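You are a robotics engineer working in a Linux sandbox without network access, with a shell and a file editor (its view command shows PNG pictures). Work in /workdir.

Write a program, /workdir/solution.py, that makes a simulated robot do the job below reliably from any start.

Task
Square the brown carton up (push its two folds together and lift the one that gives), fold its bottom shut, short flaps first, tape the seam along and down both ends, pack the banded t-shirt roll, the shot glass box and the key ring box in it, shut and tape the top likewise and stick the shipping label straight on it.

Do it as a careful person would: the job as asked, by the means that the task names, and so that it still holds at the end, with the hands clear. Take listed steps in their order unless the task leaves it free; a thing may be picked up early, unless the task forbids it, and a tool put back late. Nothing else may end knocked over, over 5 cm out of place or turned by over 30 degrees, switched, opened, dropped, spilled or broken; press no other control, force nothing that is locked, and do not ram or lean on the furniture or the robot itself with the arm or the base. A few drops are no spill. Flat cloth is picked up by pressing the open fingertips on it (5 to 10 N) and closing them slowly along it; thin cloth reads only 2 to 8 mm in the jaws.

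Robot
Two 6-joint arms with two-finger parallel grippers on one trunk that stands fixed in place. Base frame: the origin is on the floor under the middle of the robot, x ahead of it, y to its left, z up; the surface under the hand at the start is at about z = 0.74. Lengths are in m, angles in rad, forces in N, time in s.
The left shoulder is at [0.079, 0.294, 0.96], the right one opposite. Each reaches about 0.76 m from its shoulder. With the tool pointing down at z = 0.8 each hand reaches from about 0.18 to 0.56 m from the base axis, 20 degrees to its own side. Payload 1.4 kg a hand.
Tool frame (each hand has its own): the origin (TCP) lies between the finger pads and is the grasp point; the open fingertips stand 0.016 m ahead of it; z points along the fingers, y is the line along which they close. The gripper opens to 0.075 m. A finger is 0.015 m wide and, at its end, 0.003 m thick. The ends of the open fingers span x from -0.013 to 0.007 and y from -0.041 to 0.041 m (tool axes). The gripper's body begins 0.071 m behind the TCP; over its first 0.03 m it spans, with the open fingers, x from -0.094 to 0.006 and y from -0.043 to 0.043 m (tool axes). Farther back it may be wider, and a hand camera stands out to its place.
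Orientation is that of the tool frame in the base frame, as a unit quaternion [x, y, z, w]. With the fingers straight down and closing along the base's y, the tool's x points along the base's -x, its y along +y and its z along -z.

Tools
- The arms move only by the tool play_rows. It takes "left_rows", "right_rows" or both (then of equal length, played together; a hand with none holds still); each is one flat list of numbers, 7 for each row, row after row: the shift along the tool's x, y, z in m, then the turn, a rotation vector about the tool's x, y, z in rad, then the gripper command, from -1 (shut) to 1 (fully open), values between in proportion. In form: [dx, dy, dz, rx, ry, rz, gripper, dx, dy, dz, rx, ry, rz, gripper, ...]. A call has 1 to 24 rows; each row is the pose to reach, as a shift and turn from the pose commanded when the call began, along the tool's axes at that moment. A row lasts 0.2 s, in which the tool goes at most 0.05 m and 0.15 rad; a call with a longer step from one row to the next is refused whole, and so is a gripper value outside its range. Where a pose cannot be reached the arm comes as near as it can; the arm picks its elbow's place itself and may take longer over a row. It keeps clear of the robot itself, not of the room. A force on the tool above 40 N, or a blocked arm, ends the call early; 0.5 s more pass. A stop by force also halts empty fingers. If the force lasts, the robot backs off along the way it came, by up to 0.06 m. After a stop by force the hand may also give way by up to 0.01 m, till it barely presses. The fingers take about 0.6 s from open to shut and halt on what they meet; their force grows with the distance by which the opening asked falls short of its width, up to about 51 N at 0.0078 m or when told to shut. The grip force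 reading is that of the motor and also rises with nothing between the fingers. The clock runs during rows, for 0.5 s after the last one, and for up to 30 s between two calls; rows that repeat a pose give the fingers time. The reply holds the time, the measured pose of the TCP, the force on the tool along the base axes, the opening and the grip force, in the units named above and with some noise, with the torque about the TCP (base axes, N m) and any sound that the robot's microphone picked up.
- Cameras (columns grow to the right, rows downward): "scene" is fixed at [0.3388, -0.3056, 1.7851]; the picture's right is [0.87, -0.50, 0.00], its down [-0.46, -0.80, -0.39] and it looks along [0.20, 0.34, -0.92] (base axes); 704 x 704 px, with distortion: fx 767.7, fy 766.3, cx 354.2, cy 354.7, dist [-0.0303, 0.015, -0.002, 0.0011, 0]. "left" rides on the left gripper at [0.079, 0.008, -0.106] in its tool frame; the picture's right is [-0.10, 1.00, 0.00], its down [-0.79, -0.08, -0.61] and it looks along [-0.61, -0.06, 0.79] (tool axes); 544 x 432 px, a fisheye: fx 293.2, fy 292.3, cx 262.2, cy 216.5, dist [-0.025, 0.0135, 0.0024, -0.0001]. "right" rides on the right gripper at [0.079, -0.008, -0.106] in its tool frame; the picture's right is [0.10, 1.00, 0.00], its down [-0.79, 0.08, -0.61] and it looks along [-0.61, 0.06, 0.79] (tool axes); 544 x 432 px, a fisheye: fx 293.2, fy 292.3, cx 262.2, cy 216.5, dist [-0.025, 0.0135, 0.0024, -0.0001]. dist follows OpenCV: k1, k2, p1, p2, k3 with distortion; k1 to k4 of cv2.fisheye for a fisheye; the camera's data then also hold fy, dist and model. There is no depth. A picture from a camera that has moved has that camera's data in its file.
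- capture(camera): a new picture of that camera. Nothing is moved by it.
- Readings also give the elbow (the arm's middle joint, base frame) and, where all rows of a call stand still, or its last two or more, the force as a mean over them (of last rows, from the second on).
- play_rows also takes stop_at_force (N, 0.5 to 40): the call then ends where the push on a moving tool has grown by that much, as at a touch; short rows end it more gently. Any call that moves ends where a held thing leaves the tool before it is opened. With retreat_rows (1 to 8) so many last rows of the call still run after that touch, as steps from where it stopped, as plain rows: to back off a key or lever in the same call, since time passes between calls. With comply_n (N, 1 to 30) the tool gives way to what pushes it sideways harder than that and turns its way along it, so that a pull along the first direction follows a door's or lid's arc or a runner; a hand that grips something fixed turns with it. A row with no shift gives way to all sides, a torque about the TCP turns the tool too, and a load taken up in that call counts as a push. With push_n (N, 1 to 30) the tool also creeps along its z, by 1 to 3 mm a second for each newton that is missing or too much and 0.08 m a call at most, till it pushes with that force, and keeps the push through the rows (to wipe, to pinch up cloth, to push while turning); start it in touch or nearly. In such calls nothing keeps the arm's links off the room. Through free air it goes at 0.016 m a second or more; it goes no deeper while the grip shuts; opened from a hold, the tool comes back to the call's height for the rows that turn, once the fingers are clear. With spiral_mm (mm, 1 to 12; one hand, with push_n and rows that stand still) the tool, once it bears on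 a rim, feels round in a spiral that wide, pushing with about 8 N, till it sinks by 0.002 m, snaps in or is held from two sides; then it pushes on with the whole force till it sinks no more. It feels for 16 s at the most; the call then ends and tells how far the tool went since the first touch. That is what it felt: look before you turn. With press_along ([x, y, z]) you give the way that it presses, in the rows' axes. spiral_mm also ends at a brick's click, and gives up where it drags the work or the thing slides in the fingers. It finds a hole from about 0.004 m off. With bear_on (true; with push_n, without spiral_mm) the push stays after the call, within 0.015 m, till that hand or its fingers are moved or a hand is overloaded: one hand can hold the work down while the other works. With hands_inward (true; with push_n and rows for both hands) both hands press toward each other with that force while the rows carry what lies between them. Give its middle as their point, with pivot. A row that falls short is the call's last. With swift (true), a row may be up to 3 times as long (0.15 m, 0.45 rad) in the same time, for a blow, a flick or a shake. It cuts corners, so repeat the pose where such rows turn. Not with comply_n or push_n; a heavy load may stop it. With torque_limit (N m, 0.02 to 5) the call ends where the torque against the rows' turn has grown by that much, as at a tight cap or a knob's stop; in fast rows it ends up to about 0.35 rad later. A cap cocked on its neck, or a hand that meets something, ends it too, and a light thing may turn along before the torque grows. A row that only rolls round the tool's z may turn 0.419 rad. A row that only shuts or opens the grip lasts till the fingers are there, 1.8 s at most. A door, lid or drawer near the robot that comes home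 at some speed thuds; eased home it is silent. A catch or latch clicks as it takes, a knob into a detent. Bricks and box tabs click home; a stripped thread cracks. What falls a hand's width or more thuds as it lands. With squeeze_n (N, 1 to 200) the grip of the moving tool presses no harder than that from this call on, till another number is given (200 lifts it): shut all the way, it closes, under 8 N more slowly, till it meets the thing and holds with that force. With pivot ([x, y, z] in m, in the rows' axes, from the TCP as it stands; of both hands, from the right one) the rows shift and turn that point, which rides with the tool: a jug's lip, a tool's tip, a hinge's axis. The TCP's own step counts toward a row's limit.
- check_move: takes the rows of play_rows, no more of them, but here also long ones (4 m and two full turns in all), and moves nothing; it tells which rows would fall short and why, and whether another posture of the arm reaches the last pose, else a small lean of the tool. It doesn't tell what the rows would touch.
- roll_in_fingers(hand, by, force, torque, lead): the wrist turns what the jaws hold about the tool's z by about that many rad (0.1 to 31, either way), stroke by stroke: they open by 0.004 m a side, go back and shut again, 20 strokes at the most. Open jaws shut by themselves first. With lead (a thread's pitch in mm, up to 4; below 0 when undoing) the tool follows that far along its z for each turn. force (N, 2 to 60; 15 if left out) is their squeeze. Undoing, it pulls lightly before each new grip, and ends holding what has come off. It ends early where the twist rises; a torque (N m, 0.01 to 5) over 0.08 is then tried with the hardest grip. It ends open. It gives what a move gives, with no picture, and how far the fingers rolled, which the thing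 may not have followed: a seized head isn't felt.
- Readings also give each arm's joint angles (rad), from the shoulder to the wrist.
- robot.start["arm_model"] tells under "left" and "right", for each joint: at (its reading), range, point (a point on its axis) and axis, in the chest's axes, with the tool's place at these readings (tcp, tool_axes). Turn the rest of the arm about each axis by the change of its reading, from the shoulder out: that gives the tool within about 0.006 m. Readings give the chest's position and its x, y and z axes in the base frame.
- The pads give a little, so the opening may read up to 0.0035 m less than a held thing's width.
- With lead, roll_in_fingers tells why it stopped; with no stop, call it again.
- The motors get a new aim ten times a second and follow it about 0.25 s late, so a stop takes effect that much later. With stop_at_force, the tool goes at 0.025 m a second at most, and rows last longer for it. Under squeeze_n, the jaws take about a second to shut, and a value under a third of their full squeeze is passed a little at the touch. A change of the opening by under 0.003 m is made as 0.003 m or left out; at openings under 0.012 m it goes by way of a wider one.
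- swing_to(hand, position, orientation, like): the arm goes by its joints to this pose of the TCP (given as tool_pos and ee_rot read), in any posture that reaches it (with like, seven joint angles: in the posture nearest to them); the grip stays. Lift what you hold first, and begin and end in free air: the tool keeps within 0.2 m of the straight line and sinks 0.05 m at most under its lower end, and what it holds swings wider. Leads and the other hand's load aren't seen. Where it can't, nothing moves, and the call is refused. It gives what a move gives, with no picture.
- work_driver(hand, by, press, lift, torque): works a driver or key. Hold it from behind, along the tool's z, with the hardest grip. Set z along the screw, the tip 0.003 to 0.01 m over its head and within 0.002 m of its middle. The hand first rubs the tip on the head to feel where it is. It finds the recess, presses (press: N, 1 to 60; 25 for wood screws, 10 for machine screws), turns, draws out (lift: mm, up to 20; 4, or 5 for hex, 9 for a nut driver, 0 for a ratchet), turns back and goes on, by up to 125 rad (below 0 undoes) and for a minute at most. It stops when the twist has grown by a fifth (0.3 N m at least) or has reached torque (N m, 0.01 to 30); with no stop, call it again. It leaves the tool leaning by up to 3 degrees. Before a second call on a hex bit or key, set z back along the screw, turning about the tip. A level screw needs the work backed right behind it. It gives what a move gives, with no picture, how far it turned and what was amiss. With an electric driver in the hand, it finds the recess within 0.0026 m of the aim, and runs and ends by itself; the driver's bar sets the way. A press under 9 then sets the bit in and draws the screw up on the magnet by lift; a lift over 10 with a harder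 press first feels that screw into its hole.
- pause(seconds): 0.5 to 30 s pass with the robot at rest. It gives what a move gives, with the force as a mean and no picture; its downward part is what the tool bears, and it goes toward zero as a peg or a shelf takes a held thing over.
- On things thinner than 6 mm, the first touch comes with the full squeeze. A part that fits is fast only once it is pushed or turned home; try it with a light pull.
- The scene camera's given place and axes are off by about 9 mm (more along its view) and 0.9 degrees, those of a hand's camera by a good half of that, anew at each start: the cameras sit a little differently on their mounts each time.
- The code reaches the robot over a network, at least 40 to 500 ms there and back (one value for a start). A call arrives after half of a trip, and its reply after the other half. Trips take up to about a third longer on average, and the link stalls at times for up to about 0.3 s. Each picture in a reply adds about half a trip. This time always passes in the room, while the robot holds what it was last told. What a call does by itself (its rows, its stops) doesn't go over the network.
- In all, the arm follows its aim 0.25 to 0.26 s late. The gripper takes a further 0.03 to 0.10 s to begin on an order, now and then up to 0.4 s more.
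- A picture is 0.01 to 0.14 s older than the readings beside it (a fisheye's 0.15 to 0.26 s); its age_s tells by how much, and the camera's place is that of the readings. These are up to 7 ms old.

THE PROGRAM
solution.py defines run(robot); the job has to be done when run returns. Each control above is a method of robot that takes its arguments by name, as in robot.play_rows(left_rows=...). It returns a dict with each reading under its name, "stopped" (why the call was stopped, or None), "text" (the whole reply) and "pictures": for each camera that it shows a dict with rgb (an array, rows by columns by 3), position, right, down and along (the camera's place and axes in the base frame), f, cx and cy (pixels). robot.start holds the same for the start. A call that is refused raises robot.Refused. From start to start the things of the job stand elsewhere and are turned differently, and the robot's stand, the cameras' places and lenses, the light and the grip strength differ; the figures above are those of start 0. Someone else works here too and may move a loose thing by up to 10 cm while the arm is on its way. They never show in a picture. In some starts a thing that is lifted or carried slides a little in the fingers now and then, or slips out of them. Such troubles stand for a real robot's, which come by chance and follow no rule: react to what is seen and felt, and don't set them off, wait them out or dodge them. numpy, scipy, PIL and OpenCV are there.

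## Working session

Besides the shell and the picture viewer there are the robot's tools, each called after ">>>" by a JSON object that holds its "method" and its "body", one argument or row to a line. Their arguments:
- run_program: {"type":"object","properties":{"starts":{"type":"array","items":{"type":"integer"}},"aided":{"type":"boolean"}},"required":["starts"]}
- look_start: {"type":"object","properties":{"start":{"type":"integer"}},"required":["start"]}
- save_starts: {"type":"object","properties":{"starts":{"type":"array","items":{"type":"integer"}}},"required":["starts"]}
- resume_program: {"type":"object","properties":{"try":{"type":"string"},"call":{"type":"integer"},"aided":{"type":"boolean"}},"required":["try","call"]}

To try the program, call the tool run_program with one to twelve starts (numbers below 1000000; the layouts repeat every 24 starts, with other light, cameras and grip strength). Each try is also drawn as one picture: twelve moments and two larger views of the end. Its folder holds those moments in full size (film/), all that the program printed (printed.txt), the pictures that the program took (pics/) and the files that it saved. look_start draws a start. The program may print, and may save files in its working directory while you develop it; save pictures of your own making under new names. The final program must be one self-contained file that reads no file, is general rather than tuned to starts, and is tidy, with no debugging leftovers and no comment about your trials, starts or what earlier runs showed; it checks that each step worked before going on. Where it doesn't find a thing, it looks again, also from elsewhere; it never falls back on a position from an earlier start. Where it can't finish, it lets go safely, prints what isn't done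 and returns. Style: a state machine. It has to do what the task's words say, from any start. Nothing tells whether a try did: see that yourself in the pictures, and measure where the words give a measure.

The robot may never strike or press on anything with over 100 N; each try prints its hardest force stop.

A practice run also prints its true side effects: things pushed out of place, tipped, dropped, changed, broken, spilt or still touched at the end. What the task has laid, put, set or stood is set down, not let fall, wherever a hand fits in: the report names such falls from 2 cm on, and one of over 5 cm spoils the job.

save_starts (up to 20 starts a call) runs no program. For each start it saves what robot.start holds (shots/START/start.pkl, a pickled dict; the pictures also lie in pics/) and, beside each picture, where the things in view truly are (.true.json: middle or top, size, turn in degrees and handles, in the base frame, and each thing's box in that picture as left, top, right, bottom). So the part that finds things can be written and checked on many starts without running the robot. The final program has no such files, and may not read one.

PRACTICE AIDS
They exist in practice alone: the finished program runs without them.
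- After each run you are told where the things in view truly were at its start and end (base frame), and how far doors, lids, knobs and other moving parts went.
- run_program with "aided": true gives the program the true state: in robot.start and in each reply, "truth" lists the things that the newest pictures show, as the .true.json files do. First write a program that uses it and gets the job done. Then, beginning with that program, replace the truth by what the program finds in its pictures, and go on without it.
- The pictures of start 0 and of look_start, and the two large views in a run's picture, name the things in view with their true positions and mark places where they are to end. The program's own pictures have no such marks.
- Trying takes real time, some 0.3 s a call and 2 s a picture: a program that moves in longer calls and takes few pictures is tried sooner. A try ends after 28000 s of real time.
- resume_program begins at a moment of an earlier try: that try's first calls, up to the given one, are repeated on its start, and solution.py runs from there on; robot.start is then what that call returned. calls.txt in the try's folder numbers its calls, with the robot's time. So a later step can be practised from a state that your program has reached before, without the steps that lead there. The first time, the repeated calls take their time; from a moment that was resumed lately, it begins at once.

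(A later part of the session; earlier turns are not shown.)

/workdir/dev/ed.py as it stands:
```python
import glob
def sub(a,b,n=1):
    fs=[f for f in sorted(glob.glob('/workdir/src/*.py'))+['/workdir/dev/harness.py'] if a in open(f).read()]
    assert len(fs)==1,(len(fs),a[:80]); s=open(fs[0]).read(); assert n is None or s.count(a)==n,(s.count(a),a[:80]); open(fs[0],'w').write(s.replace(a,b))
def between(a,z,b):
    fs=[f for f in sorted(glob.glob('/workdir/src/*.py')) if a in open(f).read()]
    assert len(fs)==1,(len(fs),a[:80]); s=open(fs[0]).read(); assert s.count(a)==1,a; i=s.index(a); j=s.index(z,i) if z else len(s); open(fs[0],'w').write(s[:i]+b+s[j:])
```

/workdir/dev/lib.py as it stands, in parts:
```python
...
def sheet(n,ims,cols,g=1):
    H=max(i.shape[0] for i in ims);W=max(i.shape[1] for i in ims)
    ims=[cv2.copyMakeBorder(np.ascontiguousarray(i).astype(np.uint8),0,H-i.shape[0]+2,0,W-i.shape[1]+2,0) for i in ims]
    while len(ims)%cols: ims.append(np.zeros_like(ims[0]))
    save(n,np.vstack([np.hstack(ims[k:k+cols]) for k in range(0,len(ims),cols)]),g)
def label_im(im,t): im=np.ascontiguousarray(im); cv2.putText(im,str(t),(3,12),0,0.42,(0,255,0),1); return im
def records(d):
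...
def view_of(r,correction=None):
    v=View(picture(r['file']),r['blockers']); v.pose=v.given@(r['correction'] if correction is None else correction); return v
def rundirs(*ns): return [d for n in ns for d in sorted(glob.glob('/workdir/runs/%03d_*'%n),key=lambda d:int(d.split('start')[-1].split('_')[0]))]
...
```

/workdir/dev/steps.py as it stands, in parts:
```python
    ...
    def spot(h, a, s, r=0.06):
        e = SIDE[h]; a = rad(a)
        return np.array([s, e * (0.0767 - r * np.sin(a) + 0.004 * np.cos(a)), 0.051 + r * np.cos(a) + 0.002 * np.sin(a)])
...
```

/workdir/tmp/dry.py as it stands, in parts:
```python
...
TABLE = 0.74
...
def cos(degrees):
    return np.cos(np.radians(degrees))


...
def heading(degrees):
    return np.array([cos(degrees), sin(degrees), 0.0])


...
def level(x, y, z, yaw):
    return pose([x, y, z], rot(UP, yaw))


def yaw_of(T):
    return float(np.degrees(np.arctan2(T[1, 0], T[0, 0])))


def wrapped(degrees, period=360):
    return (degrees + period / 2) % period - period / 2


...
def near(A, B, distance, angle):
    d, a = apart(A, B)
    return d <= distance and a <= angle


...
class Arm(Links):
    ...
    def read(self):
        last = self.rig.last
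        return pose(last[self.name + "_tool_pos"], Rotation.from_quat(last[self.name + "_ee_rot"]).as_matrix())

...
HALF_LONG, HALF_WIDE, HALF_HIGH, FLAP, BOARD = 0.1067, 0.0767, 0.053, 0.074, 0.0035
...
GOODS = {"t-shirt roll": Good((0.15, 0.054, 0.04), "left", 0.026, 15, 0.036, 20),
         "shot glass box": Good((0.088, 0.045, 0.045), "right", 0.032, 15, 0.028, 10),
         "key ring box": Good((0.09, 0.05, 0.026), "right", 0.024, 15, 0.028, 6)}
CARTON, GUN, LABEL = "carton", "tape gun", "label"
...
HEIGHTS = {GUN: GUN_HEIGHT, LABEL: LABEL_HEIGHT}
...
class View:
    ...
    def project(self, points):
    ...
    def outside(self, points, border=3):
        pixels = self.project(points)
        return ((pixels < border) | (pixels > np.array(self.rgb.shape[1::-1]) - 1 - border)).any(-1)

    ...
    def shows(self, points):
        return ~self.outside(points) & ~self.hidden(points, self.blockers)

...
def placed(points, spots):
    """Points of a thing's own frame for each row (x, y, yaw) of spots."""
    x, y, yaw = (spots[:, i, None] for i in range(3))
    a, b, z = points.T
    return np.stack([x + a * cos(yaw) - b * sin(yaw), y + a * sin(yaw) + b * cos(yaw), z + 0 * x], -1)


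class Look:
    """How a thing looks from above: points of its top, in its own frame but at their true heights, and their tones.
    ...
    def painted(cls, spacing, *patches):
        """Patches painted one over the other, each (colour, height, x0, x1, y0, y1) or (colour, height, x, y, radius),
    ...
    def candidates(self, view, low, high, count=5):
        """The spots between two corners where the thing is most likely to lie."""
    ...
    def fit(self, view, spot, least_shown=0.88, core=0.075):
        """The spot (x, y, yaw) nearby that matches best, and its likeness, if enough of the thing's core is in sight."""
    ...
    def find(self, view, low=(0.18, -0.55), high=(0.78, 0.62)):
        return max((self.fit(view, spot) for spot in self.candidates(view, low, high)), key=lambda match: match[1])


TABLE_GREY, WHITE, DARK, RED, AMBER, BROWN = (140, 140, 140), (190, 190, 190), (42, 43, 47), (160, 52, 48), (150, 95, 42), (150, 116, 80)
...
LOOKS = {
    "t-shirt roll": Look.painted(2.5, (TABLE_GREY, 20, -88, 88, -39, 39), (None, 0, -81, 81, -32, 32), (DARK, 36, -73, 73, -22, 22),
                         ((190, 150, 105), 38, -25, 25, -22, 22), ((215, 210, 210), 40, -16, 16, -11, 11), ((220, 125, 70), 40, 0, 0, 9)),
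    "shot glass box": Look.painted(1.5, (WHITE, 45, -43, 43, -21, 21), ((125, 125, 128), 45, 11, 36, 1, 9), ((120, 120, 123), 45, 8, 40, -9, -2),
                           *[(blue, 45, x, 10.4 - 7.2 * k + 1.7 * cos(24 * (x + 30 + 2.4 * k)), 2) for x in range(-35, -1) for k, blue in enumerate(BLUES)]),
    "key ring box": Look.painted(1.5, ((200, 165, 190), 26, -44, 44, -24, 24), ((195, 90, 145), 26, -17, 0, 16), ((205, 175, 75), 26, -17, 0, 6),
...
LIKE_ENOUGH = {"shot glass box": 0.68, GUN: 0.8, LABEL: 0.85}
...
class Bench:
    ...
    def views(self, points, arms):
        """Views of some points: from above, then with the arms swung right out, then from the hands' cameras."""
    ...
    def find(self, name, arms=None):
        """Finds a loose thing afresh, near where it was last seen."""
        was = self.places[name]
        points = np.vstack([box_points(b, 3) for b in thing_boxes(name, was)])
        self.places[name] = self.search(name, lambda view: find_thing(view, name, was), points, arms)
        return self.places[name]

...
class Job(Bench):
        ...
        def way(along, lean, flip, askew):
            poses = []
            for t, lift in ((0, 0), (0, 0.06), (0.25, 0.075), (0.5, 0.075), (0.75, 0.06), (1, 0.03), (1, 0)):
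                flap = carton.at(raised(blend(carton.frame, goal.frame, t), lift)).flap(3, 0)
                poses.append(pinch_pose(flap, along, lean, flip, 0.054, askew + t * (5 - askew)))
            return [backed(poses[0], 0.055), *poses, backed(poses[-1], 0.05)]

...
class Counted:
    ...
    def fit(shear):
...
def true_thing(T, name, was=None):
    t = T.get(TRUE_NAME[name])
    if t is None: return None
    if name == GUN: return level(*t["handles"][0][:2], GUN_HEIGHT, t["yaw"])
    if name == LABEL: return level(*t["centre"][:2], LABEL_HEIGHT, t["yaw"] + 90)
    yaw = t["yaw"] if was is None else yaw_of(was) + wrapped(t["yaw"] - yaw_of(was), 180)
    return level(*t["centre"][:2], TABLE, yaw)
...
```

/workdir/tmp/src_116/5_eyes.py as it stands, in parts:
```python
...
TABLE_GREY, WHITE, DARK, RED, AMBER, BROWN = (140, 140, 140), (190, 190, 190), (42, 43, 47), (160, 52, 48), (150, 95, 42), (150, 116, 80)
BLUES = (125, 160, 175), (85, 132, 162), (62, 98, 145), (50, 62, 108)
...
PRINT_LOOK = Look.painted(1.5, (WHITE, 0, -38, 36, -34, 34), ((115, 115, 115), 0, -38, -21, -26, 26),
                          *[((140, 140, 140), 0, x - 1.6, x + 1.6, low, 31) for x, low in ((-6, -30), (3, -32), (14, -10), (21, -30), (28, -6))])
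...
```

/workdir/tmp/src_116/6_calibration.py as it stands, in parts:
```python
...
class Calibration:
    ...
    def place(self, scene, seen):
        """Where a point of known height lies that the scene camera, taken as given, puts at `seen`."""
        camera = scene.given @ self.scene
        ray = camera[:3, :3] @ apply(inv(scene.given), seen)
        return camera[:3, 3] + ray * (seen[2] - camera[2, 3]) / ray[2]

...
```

View /workdir/tmp/a.png

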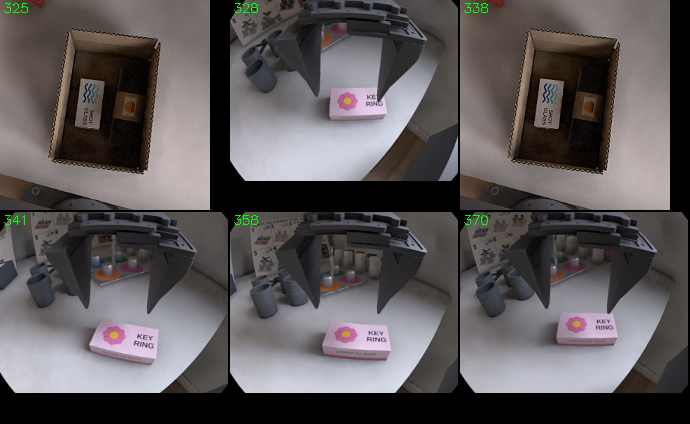

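```bash
cd /workdir && cut -c1-200 src/5_eyes.py | sed -n 1,140p; cat src/4_camera.py
```

```text
# ------------------------------------------------------------------------------------------------------------ seeing

def polish(score, start, steps, halvings=4):
    """Climbs from a start to the nearest peak of a score that takes many rows of parameters at once."""
    best, steps = np.array(start, float), np.array(steps, float)
    stencil = grid(*[(0, -1, 1)] * len(best))
    for _ in range(60):
        tries = best + stencil * steps
        scores = score(tries)
        k = int(np.argmax(scores))
        best = tries[k]
        if k == 0:
            steps, halvings = steps / 2, halvings - 1
            if halvings < 0:
                break
    return best, float(scores[k])


def placed(points, spots):
    """Points of a thing's own frame for each row (x, y, yaw) of spots."""
    x, y, yaw = (spots[:, i, None] for i in range(3))
    a, b, z = points.T
    return np.stack([x + a * cos(yaw) - b * sin(yaw), y + a * sin(yaw) + b * cos(yaw), z + 0 * x], -1)


class Look:
    """How a thing looks from above: points of its top, in its own frame but at their true heights, and their tones.
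    Points that stand for the table around it also have the direction that leads away from it."""

    def __init__(self, points, colours, cell=0.004, outward=None):
        self.points, self.tones, self.cell, self.outward = points, colours, cell, outward

    @classmethod
    def painted(cls, spacing, *patches):
        """Patches painted one over the other, each (colour, height, x0, x1, y0, y1) or (colour, height, x, y, radius),
        in mm. A colour of None leaves the patch out, and TABLE_GREY stands for the table."""
        ticks = np.arange(-260 + spacing / 2, 260, spacing)
        points = grid(ticks, ticks, [0])
        colours, (x, y, _) = np.zeros((len(points), 4)), points.T
        for colour, height, *shape in patches:
            if len(shape) == 3:
                inside = np.hypot(x - shape[0], y - shape[1]) <= shape[2]
            else:
                inside = (shape[0] <= x) & (x <= shape[1]) & (shape[2] <= y) & (y <= shape[3])
            colours[inside], points[inside, 2] = (*colour, 1) if colour else 0, height
        used = colours[:, 3] > 0
        soft = cv2.GaussianBlur(colours.reshape(len(ticks), -1, 4), (0, 0), 1.1 / spacing).reshape(-1, 4)[used]
        points, on_thing = points[used] / 1000, (colours[used, :3] != TABLE_GREY).any(1)
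        flat = points * [1, 1, 0]
        outward = flat - flat[on_thing][KDTree(flat[on_thing]).query(flat)[1]]
        return cls(points + TABLE * UP, tones(soft[:, :3] / soft[:, 3:]), max(0.004, 0.002 * spacing),
                   outward / (np.linalg.norm(outward, axis=1, keepdims=True) + 1e-9))

    def likeness(self, view, points, shown=slice(None)):
        """How well the picture matches at each set of places for the points: 1 if fully, 0 if not at all."""
        seen, wanted = view.sample(view.tones, points[..., shown, :]), self.tones[shown]
        seen, wanted = seen - seen.mean(-2, keepdims=True), wanted - wanted.mean(0)
        return 2 * (seen * wanted).sum((-1, -2)) / ((seen ** 2).sum((-1, -2)) + (wanted ** 2).sum())

    def candidates(self, view, low, high, count=5):
        """The spots between two corners where the thing is most likely to lie."""
        n = int(np.linalg.norm(self.points[:, :2], axis=1).max() / self.cell) + 1
        xs, ys = (np.arange(a - n * self.cell, b + n * self.cell, self.cell / 2) for a, b in zip(low, high))
        plan = view.sample(view.tones, grid(xs, ys, [np.median(self.points[:, 2])])).reshape(len(xs), len(ys), 3)
        plan = cv2.resize(plan, None, fx=0.5, fy=0.5, interpolation=cv2.INTER_AREA)
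        yaws, scores = np.arange(0, 360, 10), []
        for yaw in yaws:
            cells = tuple(np.round(placed(self.points, np.array([[0, 0, yaw]]))[0, :, :2] / self.cell).astype(int).T + n)
            mask, pattern = np.zeros((2 * n + 1,) * 2, np.float32), np.zeros((2 * n + 1,) * 2 + (3,), np.float32)
            np.add.at(mask, cells, 1 / len(self.points))
            np.add.at(pattern, cells, (self.tones - self.tones.mean(0)) / len(self.points))
            means = [cv2.matchTemplate(image, mask, cv2.TM_CCORR) for image in (*cv2.split(plan), (plan ** 2).sum(-1))]
            spread = means[3] - sum(mean ** 2 for mean in means[:3])
            scores.append(2 * cv2.matchTemplate(plan, pattern, cv2.TM_CCORR) / (spread + self.tones.var(0).sum()))
        scores, spots = np.array(scores), []
        for _ in range(count):
            k, i, j = np.unravel_index(np.argmax(scores), scores.shape)
            spots.append((low[0] + i * self.cell, low[1] + j * self.cell, yaws[k]))
            scores[np.abs(wrapped(yaws - yaws[k])) < 60, max(i - 5, 0):i + 6, max(j - 5, 0):j + 6] = -1
        return np.array(spots)

    def fit(self, view, spot, least_shown=0.88, core=0.075):
        """The spot (x, y, yaw) nearby that matches best, and its likeness, if enough of the thing's core is in sight."""
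        ray = rot(UP, -spot[2]) @ (view.eye - [*spot[:2], TABLE])
        past_sides = np.abs(self.outward @ ray / ray[2]) * (self.points[:, 2] - TABLE)
        points, radii = self.points + self.outward * past_sides[:, None], np.linalg.norm(self.points[:, :2], axis=1)
        shown = view.shows(placed(points, np.array([spot]))[0])
        if min(shown[radii < core].mean(), shown.mean() + 0.3) < least_shown:
            return None, -1.0
        steps = self.cell * np.array([1, 1, np.degrees(1 / radii.mean())])
        return polish(lambda spots: self.likeness(view, placed(points, spots), shown), spot, steps, 5)

    def find(self, view, low=(0.18, -0.55), high=(0.78, 0.62)):
        return max((self.fit(view, spot) for spot in self.candidates(view, low, high)), key=lambda match: match[1])


TABLE_GREY, WHITE, DARK, RED, AMBER, BROWN = (140, 140, 140), (190, 190, 190), (42, 43, 47), (160, 52, 48), (150, 95, 42), (150, 116, 80)
BLUES = (125, 160, 175), (85, 132, 162), (62, 98, 145), (50, 62, 108)
LOOKS = {
    "t-shirt roll": Look.painted(2.5, (TABLE_GREY, 20, -88, 88, -39, 39), (None, 0, -81, 81, -32, 32), (DARK, 36, -73, 73, -22, 22),
                         ((190, 150, 105), 38, -25, 25, -22, 22), ((215, 210, 210), 40, -16, 16, -11, 11), ((220, 125, 70), 40, 0, 0, 9)),
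    "shot glass box": Look.painted(1.5, (WHITE, 45, -43, 43, -21, 21), ((125, 125, 128), 45, 11, 36, 1, 9), ((120, 120, 123), 45, 8, 40, -9, -2),
                           *[(blue, 45, x, 10.4 - 7.2 * k + 1.7 * cos(24 * (x + 30 + 2.4 * k)), 2) for x in range(-35, -1) for k, blue in enumerate(BLUES)]),
    "key ring box": Look.painted(1.5, ((200, 165, 190), 26, -44, 44, -24, 24), ((195, 90, 145), 26, -17, 0, 16), ((205, 175, 75), 26, -17, 0, 6),
                         ((135, 112, 132), 26, 15, 38, 1, 11), ((135, 112, 132), 26, 13, 40, -11, -1)),
    GUN: Look.painted(3, (TABLE_GREY, 25, -75, 55, -33, 33), (None, 0, -68, 60, -22, 22), (RED, 44, -58, 58, -10, 10), (AMBER, 53, 127, 27, 52),
              (RED, 55, 127, 27, 37), (DARK, 56, 234, -33, 10)),
    LABEL: Look.painted(2, (DARK, 75, -30, 80, -56, 56), (WHITE, 75, -57, 57, -38, 38), ((115, 115, 115), 75, -45, -21, -26, 26),
                ((155, 155, 155), 75, 10, 50, -15, 33))}
LIKE_ENOUGH = {"shot glass box": 0.68, GUN: 0.8, LABEL: 0.85}
FLAT_LOOK = Look.painted(4, (TABLE_GREY, 5, -205, 205, -147, 147), (BROWN, 8, -182, 182, -125, 125), ((70, 55, 40), 10, 28, 32, -122, -52),
                 ((70, 55, 40), 10, 28, 32, 52, 122))


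PRINT_LOOK = Look.painted(1.5, (WHITE, 0, -38, 36, -34, 34), ((115, 115, 115), 0, -38, -21, -26, 26),
                          *[((140, 140, 140), 0, x - 1.6, x + 1.6, low, 31) for x, low in ((-6, -30), (3, -32), (14, -10), (21, -30), (28, -6))])


def find_thing(view, name, was=None):
    """The pose of a loose thing: near where it was, if that is given, or else anywhere on the table."""
    for area in [(was[:2, 3] - 0.15, was[:2, 3] + 0.15), ()] if was is not None else [()]:
        spot, likeness = LOOKS[name].find(view, *area)
        if likeness > LIKE_ENOUGH.get(name, 0.74):
            return level(spot[0], spot[1], HEIGHTS.get(name, TABLE), spot[2])
    return None


def still_there(view, name, place):
    """Whether the part of a thing that is in sight shows at the given place."""
    spot, likeness = LOOKS[name].fit(view, (*place[:2, 3], yaw_of(place)), 0.4)
    return likeness > 0.62 and near(level(spot[0], spot[1], place[2, 3], spot[2]), place, 0.008, 6)


def find_flat(view):
    """The flat carton. Only its slots tell one fold from the other, so both ways round are tried on the same part of the picture."""
    spot, likeness = FLAT_LOOK.find(view, (0.25, -0.2), (0.68, 0.3))
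    if likeness > 0.5:
        spot, likeness = max((FLAT_LOOK.fit(view, spot + [0, 0, turn], 0.85, 0.3) for turn in (0, 180)), key=lambda match: match[1])
    return lying(*spot, FLAT_SHEAR) if likeness > 0.5 else None

# ----------------------------------------------------------------------------------------------------------- cameras

def tones(rgb):
    """Lightness, redness and yellowness, on scales on which the light's strength and colour only add a constant."""
    mix = np.array([[1 / 3, 1 / 3, 1 / 3], [2, -2, 0], [1, 1, -2]], np.float32)
    return np.log(np.asarray(rgb, np.float32) + 10) @ mix.T


class View:
    """A picture with its camera's lens, its pose as given and as corrected, and the balls (centres, radii) in its way."""

    def __init__(self, picture, blockers=None):
        self.rgb = np.ascontiguousarray(picture["rgb"]).astype(np.uint8)
        U, _, Vt = np.linalg.svd(np.column_stack([picture["right"], picture["down"], picture["along"]]).astype(float))
        self.given = self.pose = pose(picture["position"], U @ Vt)
        self.focal = np.array([picture["f"], picture.get("fy", picture["f"])], float)
        self.centre = np.array([picture["cx"], picture["cy"]], float)
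        self.lens = np.array([*picture.get("dist", []), 0, 0, 0, 0, 0], float)[:5]
        self.fisheye = picture.get("model") == "fisheye"
        self.blockers = blockers
        self.tones = cv2.GaussianBlur(tones(self.rgb), (0, 0), 1.0 if self.fisheye else 0.7)
        self.brown = self.tones @ np.float32([0, 0.5, 1])

    @property
    def eye(self):
        return self.pose[:3, 3]

    def project(self, points):
        p, k = (np.asarray(points, float) - self.eye) @ self.pose[:3, :3], self.lens
        if self.fisheye:
            r = np.maximum(np.hypot(p[..., 0], p[..., 1]), 1e-9)
            angle = np.minimum(np.arctan2(r, p[..., 2]), 1.6)
            a2 = angle * angle
            bent = p[..., :2] * (angle * (1 + a2 * (k[0] + a2 * (k[1] + a2 * (k[2] + a2 * k[3])))) / r)[..., None]
        else:
            x, y = (np.clip(p[..., i] / np.maximum(p[..., 2], 1e-3), -1.5, 1.5) for i in (0, 1))
            r2 = x * x + y * y
            radial = 1 + r2 * (k[0] + r2 * (k[1] + r2 * k[4]))
            bent = np.stack([x * radial + 2 * k[2] * x * y + k[3] * (r2 + 2 * x * x),
                             y * radial + k[2] * (r2 + 2 * y * y) + 2 * k[3] * x * y], -1)
        return bent * self.focal + self.centre

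    def sample(self, image, points):
        """The values of a picture-sized image where the points show."""
        pixels = self.project(points).astype(np.float32)
        flat = np.resize(pixels.reshape(-1, 2), (-(-pixels.size // 2048), 1024, 2))
        values = cv2.remap(image, flat, None, cv2.INTER_LINEAR, borderMode=cv2.BORDER_REPLICATE)
        return values.reshape(-1, *image.shape[2:])[:pixels.size // 2].reshape(pixels.shape[:-1] + image.shape[2:])

    def outside(self, points, border=3):
        pixels = self.project(points)
        return ((pixels < border) | (pixels > np.array(self.rgb.shape[1::-1]) - 1 - border)).any(-1)

    def hidden(self, points, balls):
        """Which points lie behind one of the balls."""
        rays = np.asarray(points) - self.eye
        lengths = np.linalg.norm(rays, axis=-1, keepdims=True)
        centres = balls[0] - self.eye
        along = np.clip(rays @ centres.T / lengths, 0, lengths)
        return ((centres ** 2).sum(-1) - 2 * along * (rays @ centres.T) / lengths + along ** 2 < balls[1] ** 2).any(-1)

    def shows(self, points):
        return ~self.outside(points) & ~self.hidden(points, self.blockers)

    def behind(self, points, shape, margin=0.0):
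        """Which points lie in or behind a box."""
        T, half = shape
        start = apply(inv(T), self.eye)
        step = apply(inv(T), points) - start + 1e-12
        a, b = (-half - margin - start) / step, (half + margin - start) / step
        enter, leave = np.minimum(a, b).max(-1), np.maximum(a, b).min(-1)
        return (enter < leave) & (enter < 1) & (leave > 0)
```

```bash
cd /workdir && cat > tmp/t.py <<'EOF'
exec(open('/workdir/dev/lib.py').read())
R=records('/workdir/runs/127_start312'); name='key ring box'; L=LOOKS[name]; ims=[]
for r in R:
    if r['kind'] in('find_thing','still_there') and r['args'][0]==name and r['n']>320 and r['file']:
        v=view_of(r); was=r['args'][1]
        print(r['n'],r['camera'],r['kind'])
        for s in L.candidates(v,was[:2,3]-0.15,was[:2,3]+0.15):
            sp,l=L.fit(v,s,0.0); P=placed(L.points,sp[None])[0]
            if l>0.6: print('    ',sp,round(l,2),'shown %.2f outside %.2f'%(v.shows(P).mean(),v.outside(P).mean()))
        if r['camera']=='scene':
            u=v.project([0.29,-0.42,0.766]).astype(int); ims.append(label_im(cv2.resize(v.rgb[max(u[1]-70,0):u[1]+70,max(u[0]-70,0):u[0]+70],None,fx=1.5,fy=1.5),r['n']))
sheet('a',ims,5,0.8)
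EOF
python3 tmp/t.py
```

```text
325 scene find_thing
     [  0.281  -0.422 224.809] 0.97 shown 0.82 outside 0.18
     [  0.306  -0.422 317.329] 0.93 shown 0.73 outside 0.27
     [  0.282  -0.397 127.863] 0.86 shown 0.99 outside 0.01
     [ 0.31  -0.412 -4.729] 0.83 shown 0.96 outside 0.04
328 right still_there
     [  0.305  -0.423 312.52 ] 0.89 shown 1.00 outside 0.00
     [  0.28   -0.399 137.978] 0.85 shown 1.00 outside 0.00
     [  0.281  -0.422 224.924] 0.91 shown 0.89 outside 0.00
     [  0.282  -0.397 129.805] 0.85 shown 1.00 outside 0.00
     [ 0.309 -0.405 16.26 ] 0.79 shown 0.92 outside 0.00
338 scene find_thing
     [  0.281  -0.422 225.191] 0.97 shown 0.82 outside 0.18
     [  0.305  -0.422 315.191] 0.94 shown 0.72 outside 0.28
     [  0.278  -0.401 147.596] 0.87 shown 0.99 outside 0.01
     [  0.306  -0.42  -36.404] 0.91 shown 0.78 outside 0.22
341 right still_there
     [  0.282  -0.422 225.343] 0.9 shown 1.00 outside 0.00
     [  0.307  -0.421 317.978] 0.88 shown 1.00 outside 0.00
     [  0.278  -0.405 161.87 ] 0.84 shown 1.00 outside 0.00
     [ 0.304 -0.396 52.671] 0.82 shown 1.00 outside 0.00
350 scene find_thing
     [  0.281  -0.424 225.191] 0.97 shown 0.80 outside 0.20
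     [  0.305  -0.423 317.329] 0.94 shown 0.71 outside 0.29
     [  0.28  -0.4  136.26] 0.87 shown 0.98 outside 0.02
     [  0.306  -0.422 -38.772] 0.91 shown 0.73 outside 0.27
     [  0.282  -0.398 127.018] 0.87 shown 0.99 outside 0.01
353 right still_there
     [  0.283  -0.424 225.343] 0.9 shown 1.00 outside 0.00
     [  0.307  -0.423 317.596] 0.88 shown 1.00 outside 0.00
     [ 0.312 -0.411  3.285] 0.87 shown 1.00 outside 0.00
     [  0.281  -0.402 144.39 ] 0.81 shown 1.00 outside 0.00
     [ 0.311 -0.408 12.527] 0.87 shown 1.00 outside 0.00
354 scene still_there
     [  0.303  -0.425 305.112] 0.82 shown 0.20 outside 0.35
     [  0.276  -0.41  175.191] 0.74 shown 0.45 outside 0.00
     [ 0.31  -0.411  1.451] 0.66 shown 0.26 outside 0.01
356 scene find_thing
     [  0.281  -0.423 224.657] 0.97 shown 0.80 outside 0.20
     [  0.305  -0.423 316.563] 0.95 shown 0.70 outside 0.30
     [  0.28   -0.4   137.978] 0.87 shown 0.98 outside 0.02
     [  0.305  -0.423 -44.346] 0.91 shown 0.70 outside 0.30
     [  0.282  -0.398 127.668] 0.87 shown 0.98 outside 0.02
358 right still_there
     [  0.283  -0.424 225.459] 0.9 shown 1.00 outside 0.00
     [ 0.312 -0.412 -0.801] 0.88 shown 1.00 outside 0.00
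     [  0.305  -0.426 305.762] 0.88 shown 1.00 outside 0.00
     [  0.279  -0.406 159.884] 0.81 shown 1.00 outside 0.00
     [ 0.311 -0.406 18.859] 0.86 shown 1.00 outside 0.00
367 scene find_thing
     [  0.286  -0.431 225.191] 0.98 shown 0.67 outside 0.33
     [  0.311  -0.431 315.343] 0.96 shown 0.58 outside 0.42
     [  0.284  -0.411 149.733] 0.88 shown 0.94 outside 0.06
     [  0.31   -0.432 -48.772] 0.93 shown 0.57 outside 0.43
     [ 0.304 -0.403 71.336] 0.69 shown 0.93 outside 0.07
370 right still_there
     [  0.288  -0.431 225.459] 0.92 shown 1.00 outside 0.00
     [  0.314  -0.428 326.643] 0.89 shown 1.00 outside 0.00
     [  0.284  -0.415 164.541] 0.83 shown 1.00 outside 0.00
     [ 0.314 -0.409 36.26 ] 0.82 shown 1.00 outside 0.00
     [ 0.308 -0.404 63.134] 0.79 shown 1.00 outside 0.00
```

View /workdir/tmp/a.png

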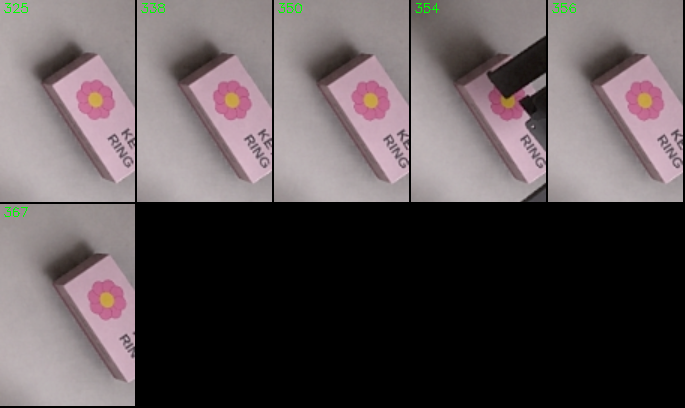

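```bash
cd /workdir && cat > tmp/t.py <<'EOF'
exec(open('/workdir/dev/lib.py').read())
name=sys.argv[1]
KEY=(((200, 165, 190), 26, -44, 44, -24, 24), ((195, 90, 145), 26, -17, 0, 16), ((205, 175, 75), 26, -17, 0, 6), ((135, 112, 132), 26, 15, 38, 1, 11), ((135, 112, 132), 26, 13, 40, -11, -1))
TEXT=(((200, 165, 190), 26, -44, 44, -24, 24), ((195, 90, 145), 26, -17, 0, 16), ((205, 175, 75), 26, -17, 0, 6), ((135, 112, 132), 26, 15, 38, 1, 11), ((135, 112, 132), 26, 13, 40, -11, -1))
V={'old':LOOKS[name]}
if name=='key ring box':
    V['ring']=Look.painted(1.5,(TABLE_GREY,13,-56,56,-36,36),(None,0,-48,48,-28,28),*KEY)
    V['ring+noflower']=Look.painted(1.5,(TABLE_GREY,13,-56,56,-36,36),(None,0,-48,48,-28,28),*KEY,(None,0,-17,0,12))
    V['wide']=Look.painted(2,(TABLE_GREY,13,-62,62,-42,42),(None,0,-48,48,-28,28),*KEY)
out={k:[] for k in V}; tags=[]
for d in rundirs(103,107,112,116):
    if not os.path.exists(d+'/views.pkl'): continue
    seen=set()
    for r in records(d):
        if r['kind'] in('find_thing','still_there') and r['args'][0]==name and r['file'] and (r['state'],r['camera']) not in seen and r['state'] in('park','pack'):
            t=true_thing(r['T'],name,r['args'][1])
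            if t is None or r['T'][name]['centre'][2]>0.765 or abs(t[1,3])<0.11 and r['state']=='pack': continue
            seen.add((r['state'],r['camera'])); v=view_of(r); s0=np.array([*t[:2,3],yaw_of(t)])
            if LOOKS[name].fit(v,s0,0.6)[0] is None: continue
            tags.append((d.split('/')[-1],r['n'],r['camera']))
            for k,L in V.items():
                sp,l=max((L.fit(v,s0+[0,0,a],0.3) for a in (0,180)),key=lambda m:m[1])
                fl=placed(np.array([[-0.017,0,0]]),sp[None])[0,0,:2]
                rivals=[L.fit(v,np.array([*(fl+0.017*heading(sp[2]+a)[:2]),sp[2]+a]),0.3) for a in (45,90,135,180,225,270,315)]
                rv=max([m[1] for m in rivals if m[0] is not None and abs(wrapped(m[0][2]-sp[2]))>15],default=0)
                out[k].append((l,l-rv,1000*np.hypot(*(sp-s0)[:2]),abs(wrapped(sp[2]-s0[2],180))))
cam=np.array([t[2]=='scene' for t in tags])
for k,a in out.items():
    a=np.array(a)
    for c,m in(('scene',cam),('hand',~cam)):
        print(k,c,m.sum(),'like',np.percentile(a[m,0],[0,10,50]),'margin',np.percentile(a[m,1],[0,10,50]),'rival max %.2f'%(a[m,0]-a[m,1]).max(),'mm',np.percentile(a[m,2],[50,100]),'deg',np.percentile(a[m,3],[50,100]))
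EOF
timeout 560 python3 tmp/t.py "key ring box" > tmp/o1.txt 2>&1 & timeout 560 python3 tmp/t.py "shot glass box" > tmp/o2.txt 2>&1; wait; cat tmp/o1.txt tmp/o2.txt
```

```text
old scene 71 like [0.233 0.856 0.947] margin [-0.224  0.029  0.053] rival max 0.94 mm [2.577 6.326] deg [0.267 6.144]
old hand 82 like [0.86  0.904 0.927] margin [-0.001  0.019  0.041] rival max 0.92 mm [2.835 5.427] deg [0.267 1.603]
ring scene 71 like [0.52  0.802 0.874] margin [0.004 0.038 0.077] rival max 0.89 mm [ 2.61  26.175] deg [ 0.613 87.61 ]
ring hand 82 like [0.729 0.828 0.89 ] margin [0.02  0.043 0.061] rival max 0.87 mm [2.685 5.59 ] deg [0.408 1.43 ]
ring+noflower scene 71 like [0.134 0.715 0.803] margin [-0.036  0.09   0.151] rival max 0.80 mm [2.491 5.929] deg [ 0.395 10.278]
ring+noflower hand 82 like [0.58  0.721 0.84 ] margin [0.058 0.095 0.131] rival max 0.77 mm [2.764 5.94 ] deg [0.395 2.57 ]
wide scene 71 like [0.519 0.755 0.859] margin [0.018 0.053 0.087] rival max 0.85 mm [ 2.55  26.669] deg [ 1.069 87.698]
wide hand 82 like [0.655 0.785 0.871] margin [0.008 0.049 0.072] rival max 0.84 mm [2.708 5.614] deg [1.248 2.852]
old scene 81 like [0.69  0.763 0.929] margin [0.15  0.265 0.382] rival max 0.62 mm [2.528 5.526] deg [0.284 1.135]
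old hand 83 like [0.781 0.814 0.858] margin [0.256 0.291 0.345] rival max 0.60 mm [2.465 5.618] deg [0.284 0.851]
```

```bash
cd /workdir && python3 - <<'EOF'
s=open('tmp/t.py').read()
a=s.index("    V['ring']="); z=s.index("out={k")
s=s[:a]+'''    RING=((TABLE_GREY,13,-56,56,-36,36),(None,0,-48,48,-28,28))
    V={}
    if sys.argv[2]=='a':
        V['annulus']=Look.painted(1.5,*RING,*KEY[:2],(None,0,-17,0,13),*KEY[2:])
        V['annulus-noring']=Look.painted(1.5,*KEY[:2],(None,0,-17,0,13),*KEY[2:])
    else:
        V['ring-darktext']=Look.painted(1.5,*RING,*KEY[:3],((115,95,115),26,15,38,1,11),((115,95,115),26,13,40,-11,-1))
        V['ring-lightgrey']=Look.painted(1.5,((165,160,160),13,-56,56,-36,36),RING[1],*KEY); V['ring-lightgrey'].outward=Look.painted(1.5,*RING,*KEY).outward
        V['ring-lightgrey-annulus']=Look.painted(1.5,((165,160,160),13,-56,56,-36,36),RING[1],*KEY[:2],(None,0,-17,0,13),*KEY[2:]); V['ring-lightgrey-annulus'].outward=Look.painted(1.5,*RING,*KEY[:2],(None,0,-17,0,13),*KEY[2:]).outward
'''+s[z:]
s=s.replace("if LOOKS[name].fit(v,s0,0.6)[0] is None: continue","if max(LOOKS[name].fit(v,s0+[0,0,a],0.6)[1] for a in (0,180))<0.7: continue")
open('tmp/t.py','w').write(s)
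EOF
timeout 560 python3 tmp/t.py "key ring box" a > tmp/o1.txt 2>&1 & timeout 560 python3 tmp/t.py "key ring box" b > tmp/o2.txt 2>&1; wait; cat tmp/o1.txt tmp/o2.txt
```

```text
annulus scene 70 like [0.652 0.754 0.825] margin [-0.022  0.064  0.115] rival max 0.85 mm [2.557 6.001] deg [0.397 1.785]
annulus hand 82 like [0.657 0.771 0.857] margin [0.04  0.068 0.091] rival max 0.81 mm [2.709 5.693] deg [0.397 1.19 ]
annulus-noring scene 70 like [0.771 0.786 0.918] margin [-0.021  0.057  0.085] rival max 0.93 mm [2.665 6.403] deg [0.258 1.292]
annulus-noring hand 82 like [0.829 0.883 0.906] margin [0.01  0.032 0.059] rival max 0.88 mm [2.838 5.303] deg [0.258 1.034]
ring-darktext scene 70 like [0.725 0.803 0.867] margin [-0.001  0.035  0.078] rival max 0.89 mm [2.594 6.001] deg [0.408 1.838]
ring-darktext hand 82 like [0.727 0.827 0.889] margin [0.021 0.047 0.063] rival max 0.86 mm [2.724 5.693] deg [0.408 1.225]
ring-lightgrey scene 70 like [0.67  0.763 0.831] margin [-0.011  0.001  0.041] rival max 0.87 mm [ 2.594 30.245] deg [ 0.715 10.211]
ring-lightgrey hand 82 like [0.692 0.793 0.866] margin [-0.008  0.015  0.036] rival max 0.87 mm [ 2.746 36.947] deg [0.613 3.472]
ring-lightgrey-annulus scene 70 like [0.578 0.685 0.767] margin [-0.023  0.013  0.066] rival max 0.82 mm [2.571 5.755] deg [0.694 3.371]
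ring-lightgrey-annulus hand 82 like [0.607 0.723 0.822] margin [-0.     0.032  0.058] rival max 0.81 mm [2.741 5.693] deg [0.595 2.776]
```

```bash
cd /workdir && cp -r src tmp/src_127 && cat > tmp/e.py <<'EOF'
exec(open('/workdir/dev/ed.py').read())
sub('''        return max((self.fit(view, spot) for spot in self.candidates(view, low, high)), key=lambda match: match[1])
''','''        return max((self.fit(view, spot) for spot in self.candidates(view, low, high)), key=lambda match: match[1])

    def outdone(self, view, spot, likeness):
        """Whether the thing, lying another way and maybe partly out of sight, matches the same part of the picture better."""
        rivals = [self.fit(view, rival, 0.4) for rival in self.candidates(view, spot[:2] - 0.036, spot[:2] + 0.036, 4)]
        return any(better > likeness and (abs(wrapped(rival[2] - spot[2], 180)) > 15 or np.hypot(*(rival - spot)[:2]) > 0.02)
                   for rival, better in rivals)
''')
sub('''    "key ring box": Look.painted(1.5, ((200, 165, 190), 26, -44, 44, -24, 24), ((195, 90, 145), 26, -17, 0, 16), ((205, 175, 75), 26, -17, 0, 6),
                         ((135, 112, 132), 26, 15, 38, 1, 11), ((135, 112, 132), 26, 13, 40, -11, -1)),''',
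'''    "key ring box": Look.painted(1.5, (TABLE_GREY, 13, -56, 56, -36, 36), (None, 0, -48, 48, -28, 28), ((200, 165, 190), 26, -44, 44, -24, 24),
                                 ((195, 90, 145), 26, -17, 0, 16), ((205, 175, 75), 26, -17, 0, 6), ((135, 112, 132), 26, 15, 38, 1, 11),
                                 ((135, 112, 132), 26, 13, 40, -11, -1)),''')
sub('''LIKE_ENOUGH = {"shot glass box": 0.68, GUN: 0.8, LABEL: 0.85}''','''LIKE_ENOUGH = {"t-shirt roll": 0.74, "shot glass box": 0.68, "key ring box": 0.7, GUN: 0.8, LABEL: 0.85}''')
sub('''        if likeness > LIKE_ENOUGH.get(name, 0.74):
            return level(spot[0], spot[1], HEIGHTS.get(name, TABLE), spot[2])''','''        if likeness > LIKE_ENOUGH[name] and not (name in GOODS and LOOKS[name].outdone(view, spot, likeness)):
            return level(spot[0], spot[1], HEIGHTS.get(name, TABLE), spot[2])''')
sub('''    return likeness > 0.62 and near(level(spot[0], spot[1], place[2, 3], spot[2]), place, 0.008, 6)''',
'''    if likeness < 0.62 or (name in GOODS and LOOKS[name].outdone(view, spot, likeness)):
        return False
    return near(level(spot[0], spot[1], place[2, 3], spot[2]), place, 0.008, 6)''')
EOF
python3 tmp/e.py; grep -n "LOOKS\|LIKE_ENOUGH" src/*.py | cut -c1-170; grep -n "def landmarks" -A22 src/6_calibration.py | cut -c1-170
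cat > tmp/t2.py <<'EOF'
exec(open('/workdir/dev/lib.py').read())
OLD={}; exec(compile("".join(open(f).read() for f in sorted(glob.glob('/workdir/tmp/src_127/*.py'))),'old','exec'),OLD)
C=Counter(); t_new=0
for d in rundirs(*map(int,sys.argv[1:])):
    if not os.path.exists(d+'/views.pkl'): continue
    for r in records(d):
        if r['kind'] in('find_thing','still_there') and r['args'][0] in GOODS and r['file']:
            name,was=r['args'][:2]
            if name!='key ring box' and r['kind']=='find_thing' and r['state'] not in ('pack',): continue
            v=view_of(r); a=OLD[r['kind']](v,name,was); t0=time.time(); b=globals()[r['kind']](v,name,was); t_new+=time.time()-t0
            same=(a==b) if r['kind']=='still_there' else (a is None and b is None) or (a is not None and b is not None and near(a,b,0.003,2.5))
            inside=was is not None and abs(was[2,3]-TABLE-2*BOARD)<1e-6
            if inside and (b is None or abs(b[1,3]-was[1,3])<0.08 and abs(b[0,3]-was[0,3])<0.1): same=True
            C[r['kind'],name,bool(same)]+=1
            if not same:
                f=lambda x: x if x is None or r['kind']=='still_there' else np.round([*x[:2,3],yaw_of(x)],3)
                print(d.split('/')[-1],r['n'],r['state'],r['camera'],r['kind'],name,f(a),'->',f(b),flush=True)
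print(C,t_new/sum(C.values()))
EOF
timeout 560 python3 tmp/t2.py 127 107 > tmp/o1.txt 2>&1 & timeout 560 python3 tmp/t2.py 112 116 > tmp/o2.txt 2>&1; wait; cat tmp/o1.txt tmp/o2.txt | cut -c1-420
```

```text
src/5_eyes.py:105:LOOKS = {
src/5_eyes.py:117:LIKE_ENOUGH = {"t-shirt roll": 0.74, "shot glass box": 0.68, "key ring box": 0.7, GUN: 0.8, LABEL: 0.85}
src/5_eyes.py:129:        spot, likeness = LOOKS[name].find(view, *area)
src/5_eyes.py:130:        if likeness > LIKE_ENOUGH[name] and not (name in GOODS and LOOKS[name].outdone(view, spot, likeness)):
src/5_eyes.py:137:    spot, likeness = LOOKS[name].fit(view, (*place[:2, 3], yaw_of(place)), 0.4)
src/5_eyes.py:138:    if likeness < 0.62 or (name in GOODS and LOOKS[name].outdone(view, spot, likeness)):
src/8_job.py:240:        places = {name: T for name in LOOKS if (T := find_thing(scene, name)) is not None}
src/8_job.py:265:        for name in LOOKS:
9:def landmarks(view, places):
10-    """The patches that a view shows on the things, each as its middle and its look about that middle."""
11-    marks = []
12-    for name, T in places.items():
13-        for x, y, z, half_length, half_width in np.array(LANDMARKS[name]) / 1000:
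14-            middle = np.array([*apply(T, [x, y, 0])[:2], TABLE + z])
15-            points = middle + grid(np.arange(-half_length, half_length, 0.003), np.arange(-half_width, half_width, 0.003), [0]) @ T[:3, :3].T
16-            if view.shows(points).all():
17-                marks.append((middle, Look(points - middle * [1, 1, 0], view.sample(view.tones, points))))
18-    return marks
19-
20-
21-def track(view, middle, look, span):
22-    """The pixel where a landmark shows, up to `span` from where it should."""
23-    def likeness(spots):
24-        return look.likeness(view, placed(look.points, spots))
25-
26-    spots = grid(*[c + np.arange(-span, span + 0.001, 0.004) for c in middle[:2]], [0])
27-    if view.outside(middle, 10) or (view.eye - middle) @ UP < 0.4 * np.linalg.norm(view.eye - middle):
28-        return None
29-    spot, score = polish(likeness, spots[np.argmax(likeness(spots))], (0.002, 0.002, 3), 3)
30-    if score > 0.6 and view.shows(placed(look.points, spot[None])).mean() > 0.95:
31-        return view.project([*spot[:2], middle[2]])
127_start312 325 pack scene find_thing key ring box [  0.282  -0.397 127.863] -> None
127_start312 328 pack right still_there key ring box True -> False
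127_start312 338 pack scene find_thing key ring box [  0.306  -0.42  -36.404] -> None
127_start312 341 pack right still_there key ring box True -> False
127_start312 350 pack scene find_thing key ring box [  0.306  -0.422 -38.772] -> None
127_start312 356 pack scene find_thing key ring box [  0.305  -0.423 -44.346] -> None
127_start312 358 pack right still_there key ring box True -> False
127_start312 367 pack scene find_thing key ring box [  0.31   -0.432 -48.772] -> None
127_start312 370 pack right still_there key ring box True -> False
127_start313 414 pack scene find_thing key ring box [ 0.343  0.073 -1.986] -> None
127_start314 357 pack scene find_thing key ring box [ 0.357  0.059 -2.671] -> None
127_start315 355 pack scene find_thing key ring box [   0.339    0.064 -168.664] -> None
127_start316 371 pack scene find_thing key ring box [0.351 0.07  9.199] -> None
127_start317 380 pack scene find_thing key ring box [   0.353    0.069 -169.466] -> None
127_start318 383 pack scene find_thing key ring box [ 0.348  0.064 10.801] -> None
127_start319 379 pack scene find_thing key ring box [   0.354    0.063 -170.267] -> None
127_start320 353 pack scene find_thing key ring box [   0.358    0.07  -167.596] -> None
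127_start321 363 pack scene find_thing key ring box [   0.356    0.053 -174.274] -> None
127_start322 362 pack scene find_thing key ring box [0.348 0.072 7.863] -> None
127_start323 366 pack scene find_thing key ring box [   0.342    0.06  -166.26 ] -> None
Counter({('find_thing', 'key ring box', True): 111, ('still_there', 'key ring box', True): 46, ('still_there', 't-shirt roll', True): 45, ('still_there', 'shot glass box', True): 44, ('find_thing', 't-shirt roll', True): 34, ('find_thing', 'shot glass box', True): 33, ('find_thing', 'key ring box', False): 16, ('still_there', 'key ring box', False): 4}) 0.7037249563692568
116_start113 364 pack scene find_thing key ring box [   0.35     0.055 -170.534] -> None
116_start114 404 pack scene find_thing key ring box [   0.353    0.068 -168.664] -> None
116_start115 380 pack scene find_thing key ring box [0.35  0.056 5.726] -> None
116_start116 363 pack scene find_thing key ring box [   0.348    0.061 -169.199] -> None
116_start117 427 pack scene find_thing key ring box [ 0.342  0.056 10.267] -> None
116_start118 3 calibrate scene find_thing key ring box [  0.364  -0.14  -73.206] -> None
116_start118 57 survey scene find_thing key ring box [  0.354  -0.14  -72.245] -> None
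116_start118 351 pack scene find_thing key ring box [0.347 0.067 9.466] -> None
116_start119 411 pack scene find_thing key ring box [0.354 0.088 6.527] -> None
116_start120 372 pack scene find_thing key ring box [   0.346    0.069 -167.596] -> None
116_start121 377 pack scene find_thing key ring box [ 0.356  0.063 -4.007] -> None
116_start122 386 pack scene find_thing key ring box [ 0.365  0.068 -6.527] -> None
Counter({('find_thing', 'key ring box', True): 104, ('still_there', 'shot glass box', True): 52, ('still_there', 'key ring box', True): 49, ('still_there', 't-shirt roll', True): 42, ('find_thing', 't-shirt roll', True): 33, ('find_thing', 'shot glass box', True): 33, ('find_thing', 'key ring box', False): 12}) 0.7228018269172082
```

```bash
cd /workdir && cat > tmp/t3.py <<'EOF'
exec(open('/workdir/dev/lib.py').read())
name='key ring box'; L=LOOKS[name]; ims=[]
for r in records('/workdir/runs/116_start118'):
    if r['kind']=='find_thing' and r['args'][0]==name and r['n'] in(3,57):
        v=view_of(r); sp,l=L.find(v); print(sp,l,L.outdone(v,sp,l),[(s.round(3),round(k,2)) for s,k in (L.fit(v,c,0.4) for c in L.candidates(v,sp[:2]-.036,sp[:2]+.036,4)) if s is not None])
        u=v.project([*sp[:2],0.766]).astype(int); ims.append(label_im(cv2.resize(v.rgb[max(u[1]-70,0):u[1]+70,max(u[0]-70,0):u[0]+70],None,fx=1.5,fy=1.5),r['n']))
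sheet('a',ims,5,0.8)
EOF
python3 tmp/t3.py; sed -n 1,8p src/6_calibration.py | cut -c1-200
```

```text
[  0.364  -0.139 287.918] 0.6771280765533447 False [(array([  0.364,  -0.139, 287.141]), 0.67), (array([  0.342,  -0.128, 193.267]), 0.6), (array([  0.347,  -0.112, 133.478]), 0.52), (array([  0.364,  -0.139, 287.918]), 0.68)]
[  0.354  -0.139 288.734] 0.6628140807151794 False [(array([  0.354,  -0.14 , 287.754]), 0.66), (array([  0.332,  -0.129, 194.084]), 0.6), (array([  0.336,  -0.113, 134.5  ]), 0.51), (array([  0.354,  -0.139, 288.734]), 0.66)]
# ------------------------------------------------------------------------------------------------------- calibration

# Patches that are easy to know again, as (x, y, height, half length, half width) in mm in the thing's frame.
LANDMARKS = {"t-shirt roll": [(0, 0, 39, 32, 15)], "shot glass box": [(0, 0, 45, 42, 20)], "key ring box": [(0, 0, 26, 43, 22)],
             GUN: [(127, 27, 55, 44, 44)], LABEL: [(-22, 0, 75, 30, 46), (38, 0, 75, 30, 46)],
             CARTON: [(x, y, z, 28, 28) for x, z in ((180, 4), (30, 12), (-180, 8)) for y in (-115, 115)]}
```

View /workdir/tmp/a.png

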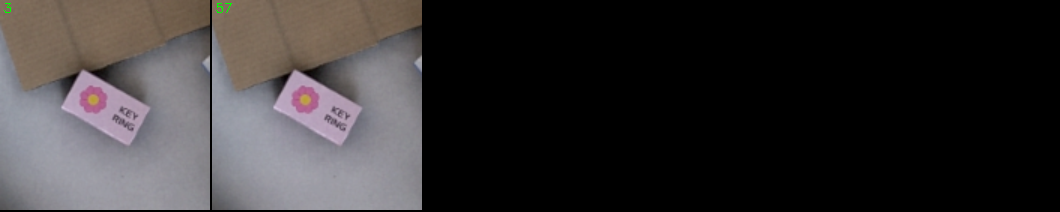

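```bash
cd /workdir && cp tmp/src_127/5_eyes.py src/5_eyes.py && cat > tmp/e.py <<'EOF'
exec(open('/workdir/dev/ed.py').read())
between('''LOOKS = {
''','''LIKE_ENOUGH =''','''KEY_RING_TOP = (((200, 165, 190), 26, -44, 44, -24, 24), ((195, 90, 145), 26, -17, 0, 16), ((205, 175, 75), 26, -17, 0, 6),
                ((135, 112, 132), 26, 15, 38, 1, 11), ((135, 112, 132), 26, 13, 40, -11, -1))
LOOKS = {
    "t-shirt roll": Look.painted(
        2.5, (TABLE_GREY, 20, -88, 88, -39, 39), (None, 0, -81, 81, -32, 32), (DARK, 36, -73, 73, -22, 22),
        ((190, 150, 105), 38, -25, 25, -22, 22), ((215, 210, 210), 40, -16, 16, -11, 11), ((220, 125, 70), 40, 0, 0, 9)),
    "shot glass box": Look.painted(
        1.5, (WHITE, 45, -43, 43, -21, 21), ((125, 125, 128), 45, 11, 36, 1, 9), ((120, 120, 123), 45, 8, 40, -9, -2),
        *[(blue, 45, x, 10.4 - 7.2 * k + 1.7 * cos(24 * (x + 30 + 2.4 * k)), 2) for x in range(-35, -1) for k, blue in enumerate(BLUES)]),
    "key ring box": Look.painted(1.5, *KEY_RING_TOP),
    GUN: Look.painted(
        3, (TABLE_GREY, 25, -75, 55, -33, 33), (None, 0, -68, 60, -22, 22), (RED, 44, -58, 58, -10, 10), (AMBER, 53, 127, 27, 52),
        (RED, 55, 127, 27, 37), (DARK, 56, 234, -33, 10)),
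    LABEL: Look.painted(
        2, (DARK, 75, -30, 80, -56, 56), (WHITE, 75, -57, 57, -38, 38), ((115, 115, 115), 75, -45, -21, -26, 26),
        ((155, 155, 155), 75, 10, 50, -15, 33))}
OUTLINES = {"key ring box": Look.painted(1.5, (TABLE_GREY, 13, -56, 56, -36, 36), (None, 0, -48, 48, -28, 28), *KEY_RING_TOP)}
''')
sub('''((70, 55, 40), 10, 28, 32, -122, -52),
                 ((70, 55, 40), 10, 28, 32, 52, 122))


PRINT_LOOK''','''((70, 55, 40), 10, 28, 32, -122, -52),
                         ((70, 55, 40), 10, 28, 32, 52, 122))
PRINT_LOOK''')
sub('''def find_thing(view, name, was=None):
''','''def misturned(view, name, spot):
    """Whether a round print has matched at a wrong angle: the thing's outline then fits better another way."""
    if name not in OUTLINES:
        return False
    look = OUTLINES[name]
    starts = [spot, *look.candidates(view, spot[:2] - 0.036, spot[:2] + 0.036, 4)]
    best, _ = max((look.fit(view, start, 0.4) for start in starts), key=lambda match: match[1])
    return best is not None and abs(wrapped(best[2] - spot[2])) > 20


def find_thing(view, name, was=None):
''')
sub('''        if likeness > LIKE_ENOUGH.get(name, 0.74):''','''        if likeness > LIKE_ENOUGH.get(name, 0.74) and not misturned(view, name, spot):''')
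sub('''    return likeness > 0.62 and near(level(spot[0], spot[1], place[2, 3], spot[2]), place, 0.008, 6)''',
'''    return likeness > 0.62 and near(level(spot[0], spot[1], place[2, 3], spot[2]), place, 0.008, 6) and not misturned(view, name, spot)''')
EOF
python3 tmp/e.py; sed -i "s/            if name!='key ring box' and r\['kind'\]=='find_thing' and r\['state'\] not in ('pack',): continue/            if name!='key ring box': continue/; s/if inside and (b is None/if inside and (a is not None and b is None/" tmp/t2.py
timeout 560 python3 tmp/t2.py 127 107 103 > tmp/o1.txt 2>&1 & timeout 560 python3 tmp/t2.py 112 116 87 > tmp/o2.txt 2>&1; wait; cat tmp/o1.txt tmp/o2.txt | cut -c1-320
```

```text
127_start312 325 pack scene find_thing key ring box [  0.282  -0.397 127.863] -> None
127_start312 328 pack right still_there key ring box True -> False
127_start312 338 pack scene find_thing key ring box [  0.306  -0.42  -36.404] -> None
127_start312 341 pack right still_there key ring box True -> False
127_start312 350 pack scene find_thing key ring box [  0.306  -0.422 -38.772] -> None
127_start312 356 pack scene find_thing key ring box [  0.305  -0.423 -44.346] -> None
127_start312 358 pack right still_there key ring box True -> False
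127_start312 367 pack scene find_thing key ring box [  0.31   -0.432 -48.772] -> None
127_start312 370 pack right still_there key ring box True -> False
Counter({('find_thing', 'key ring box', True): 169, ('still_there', 'key ring box', True): 66, ('find_thing', 'key ring box', False): 5, ('still_there', 'key ring box', False): 4}) 0.9437481751207446
Counter({('find_thing', 'key ring box', True): 162, ('still_there', 'key ring box', True): 71}) 0.9773960594455572
```

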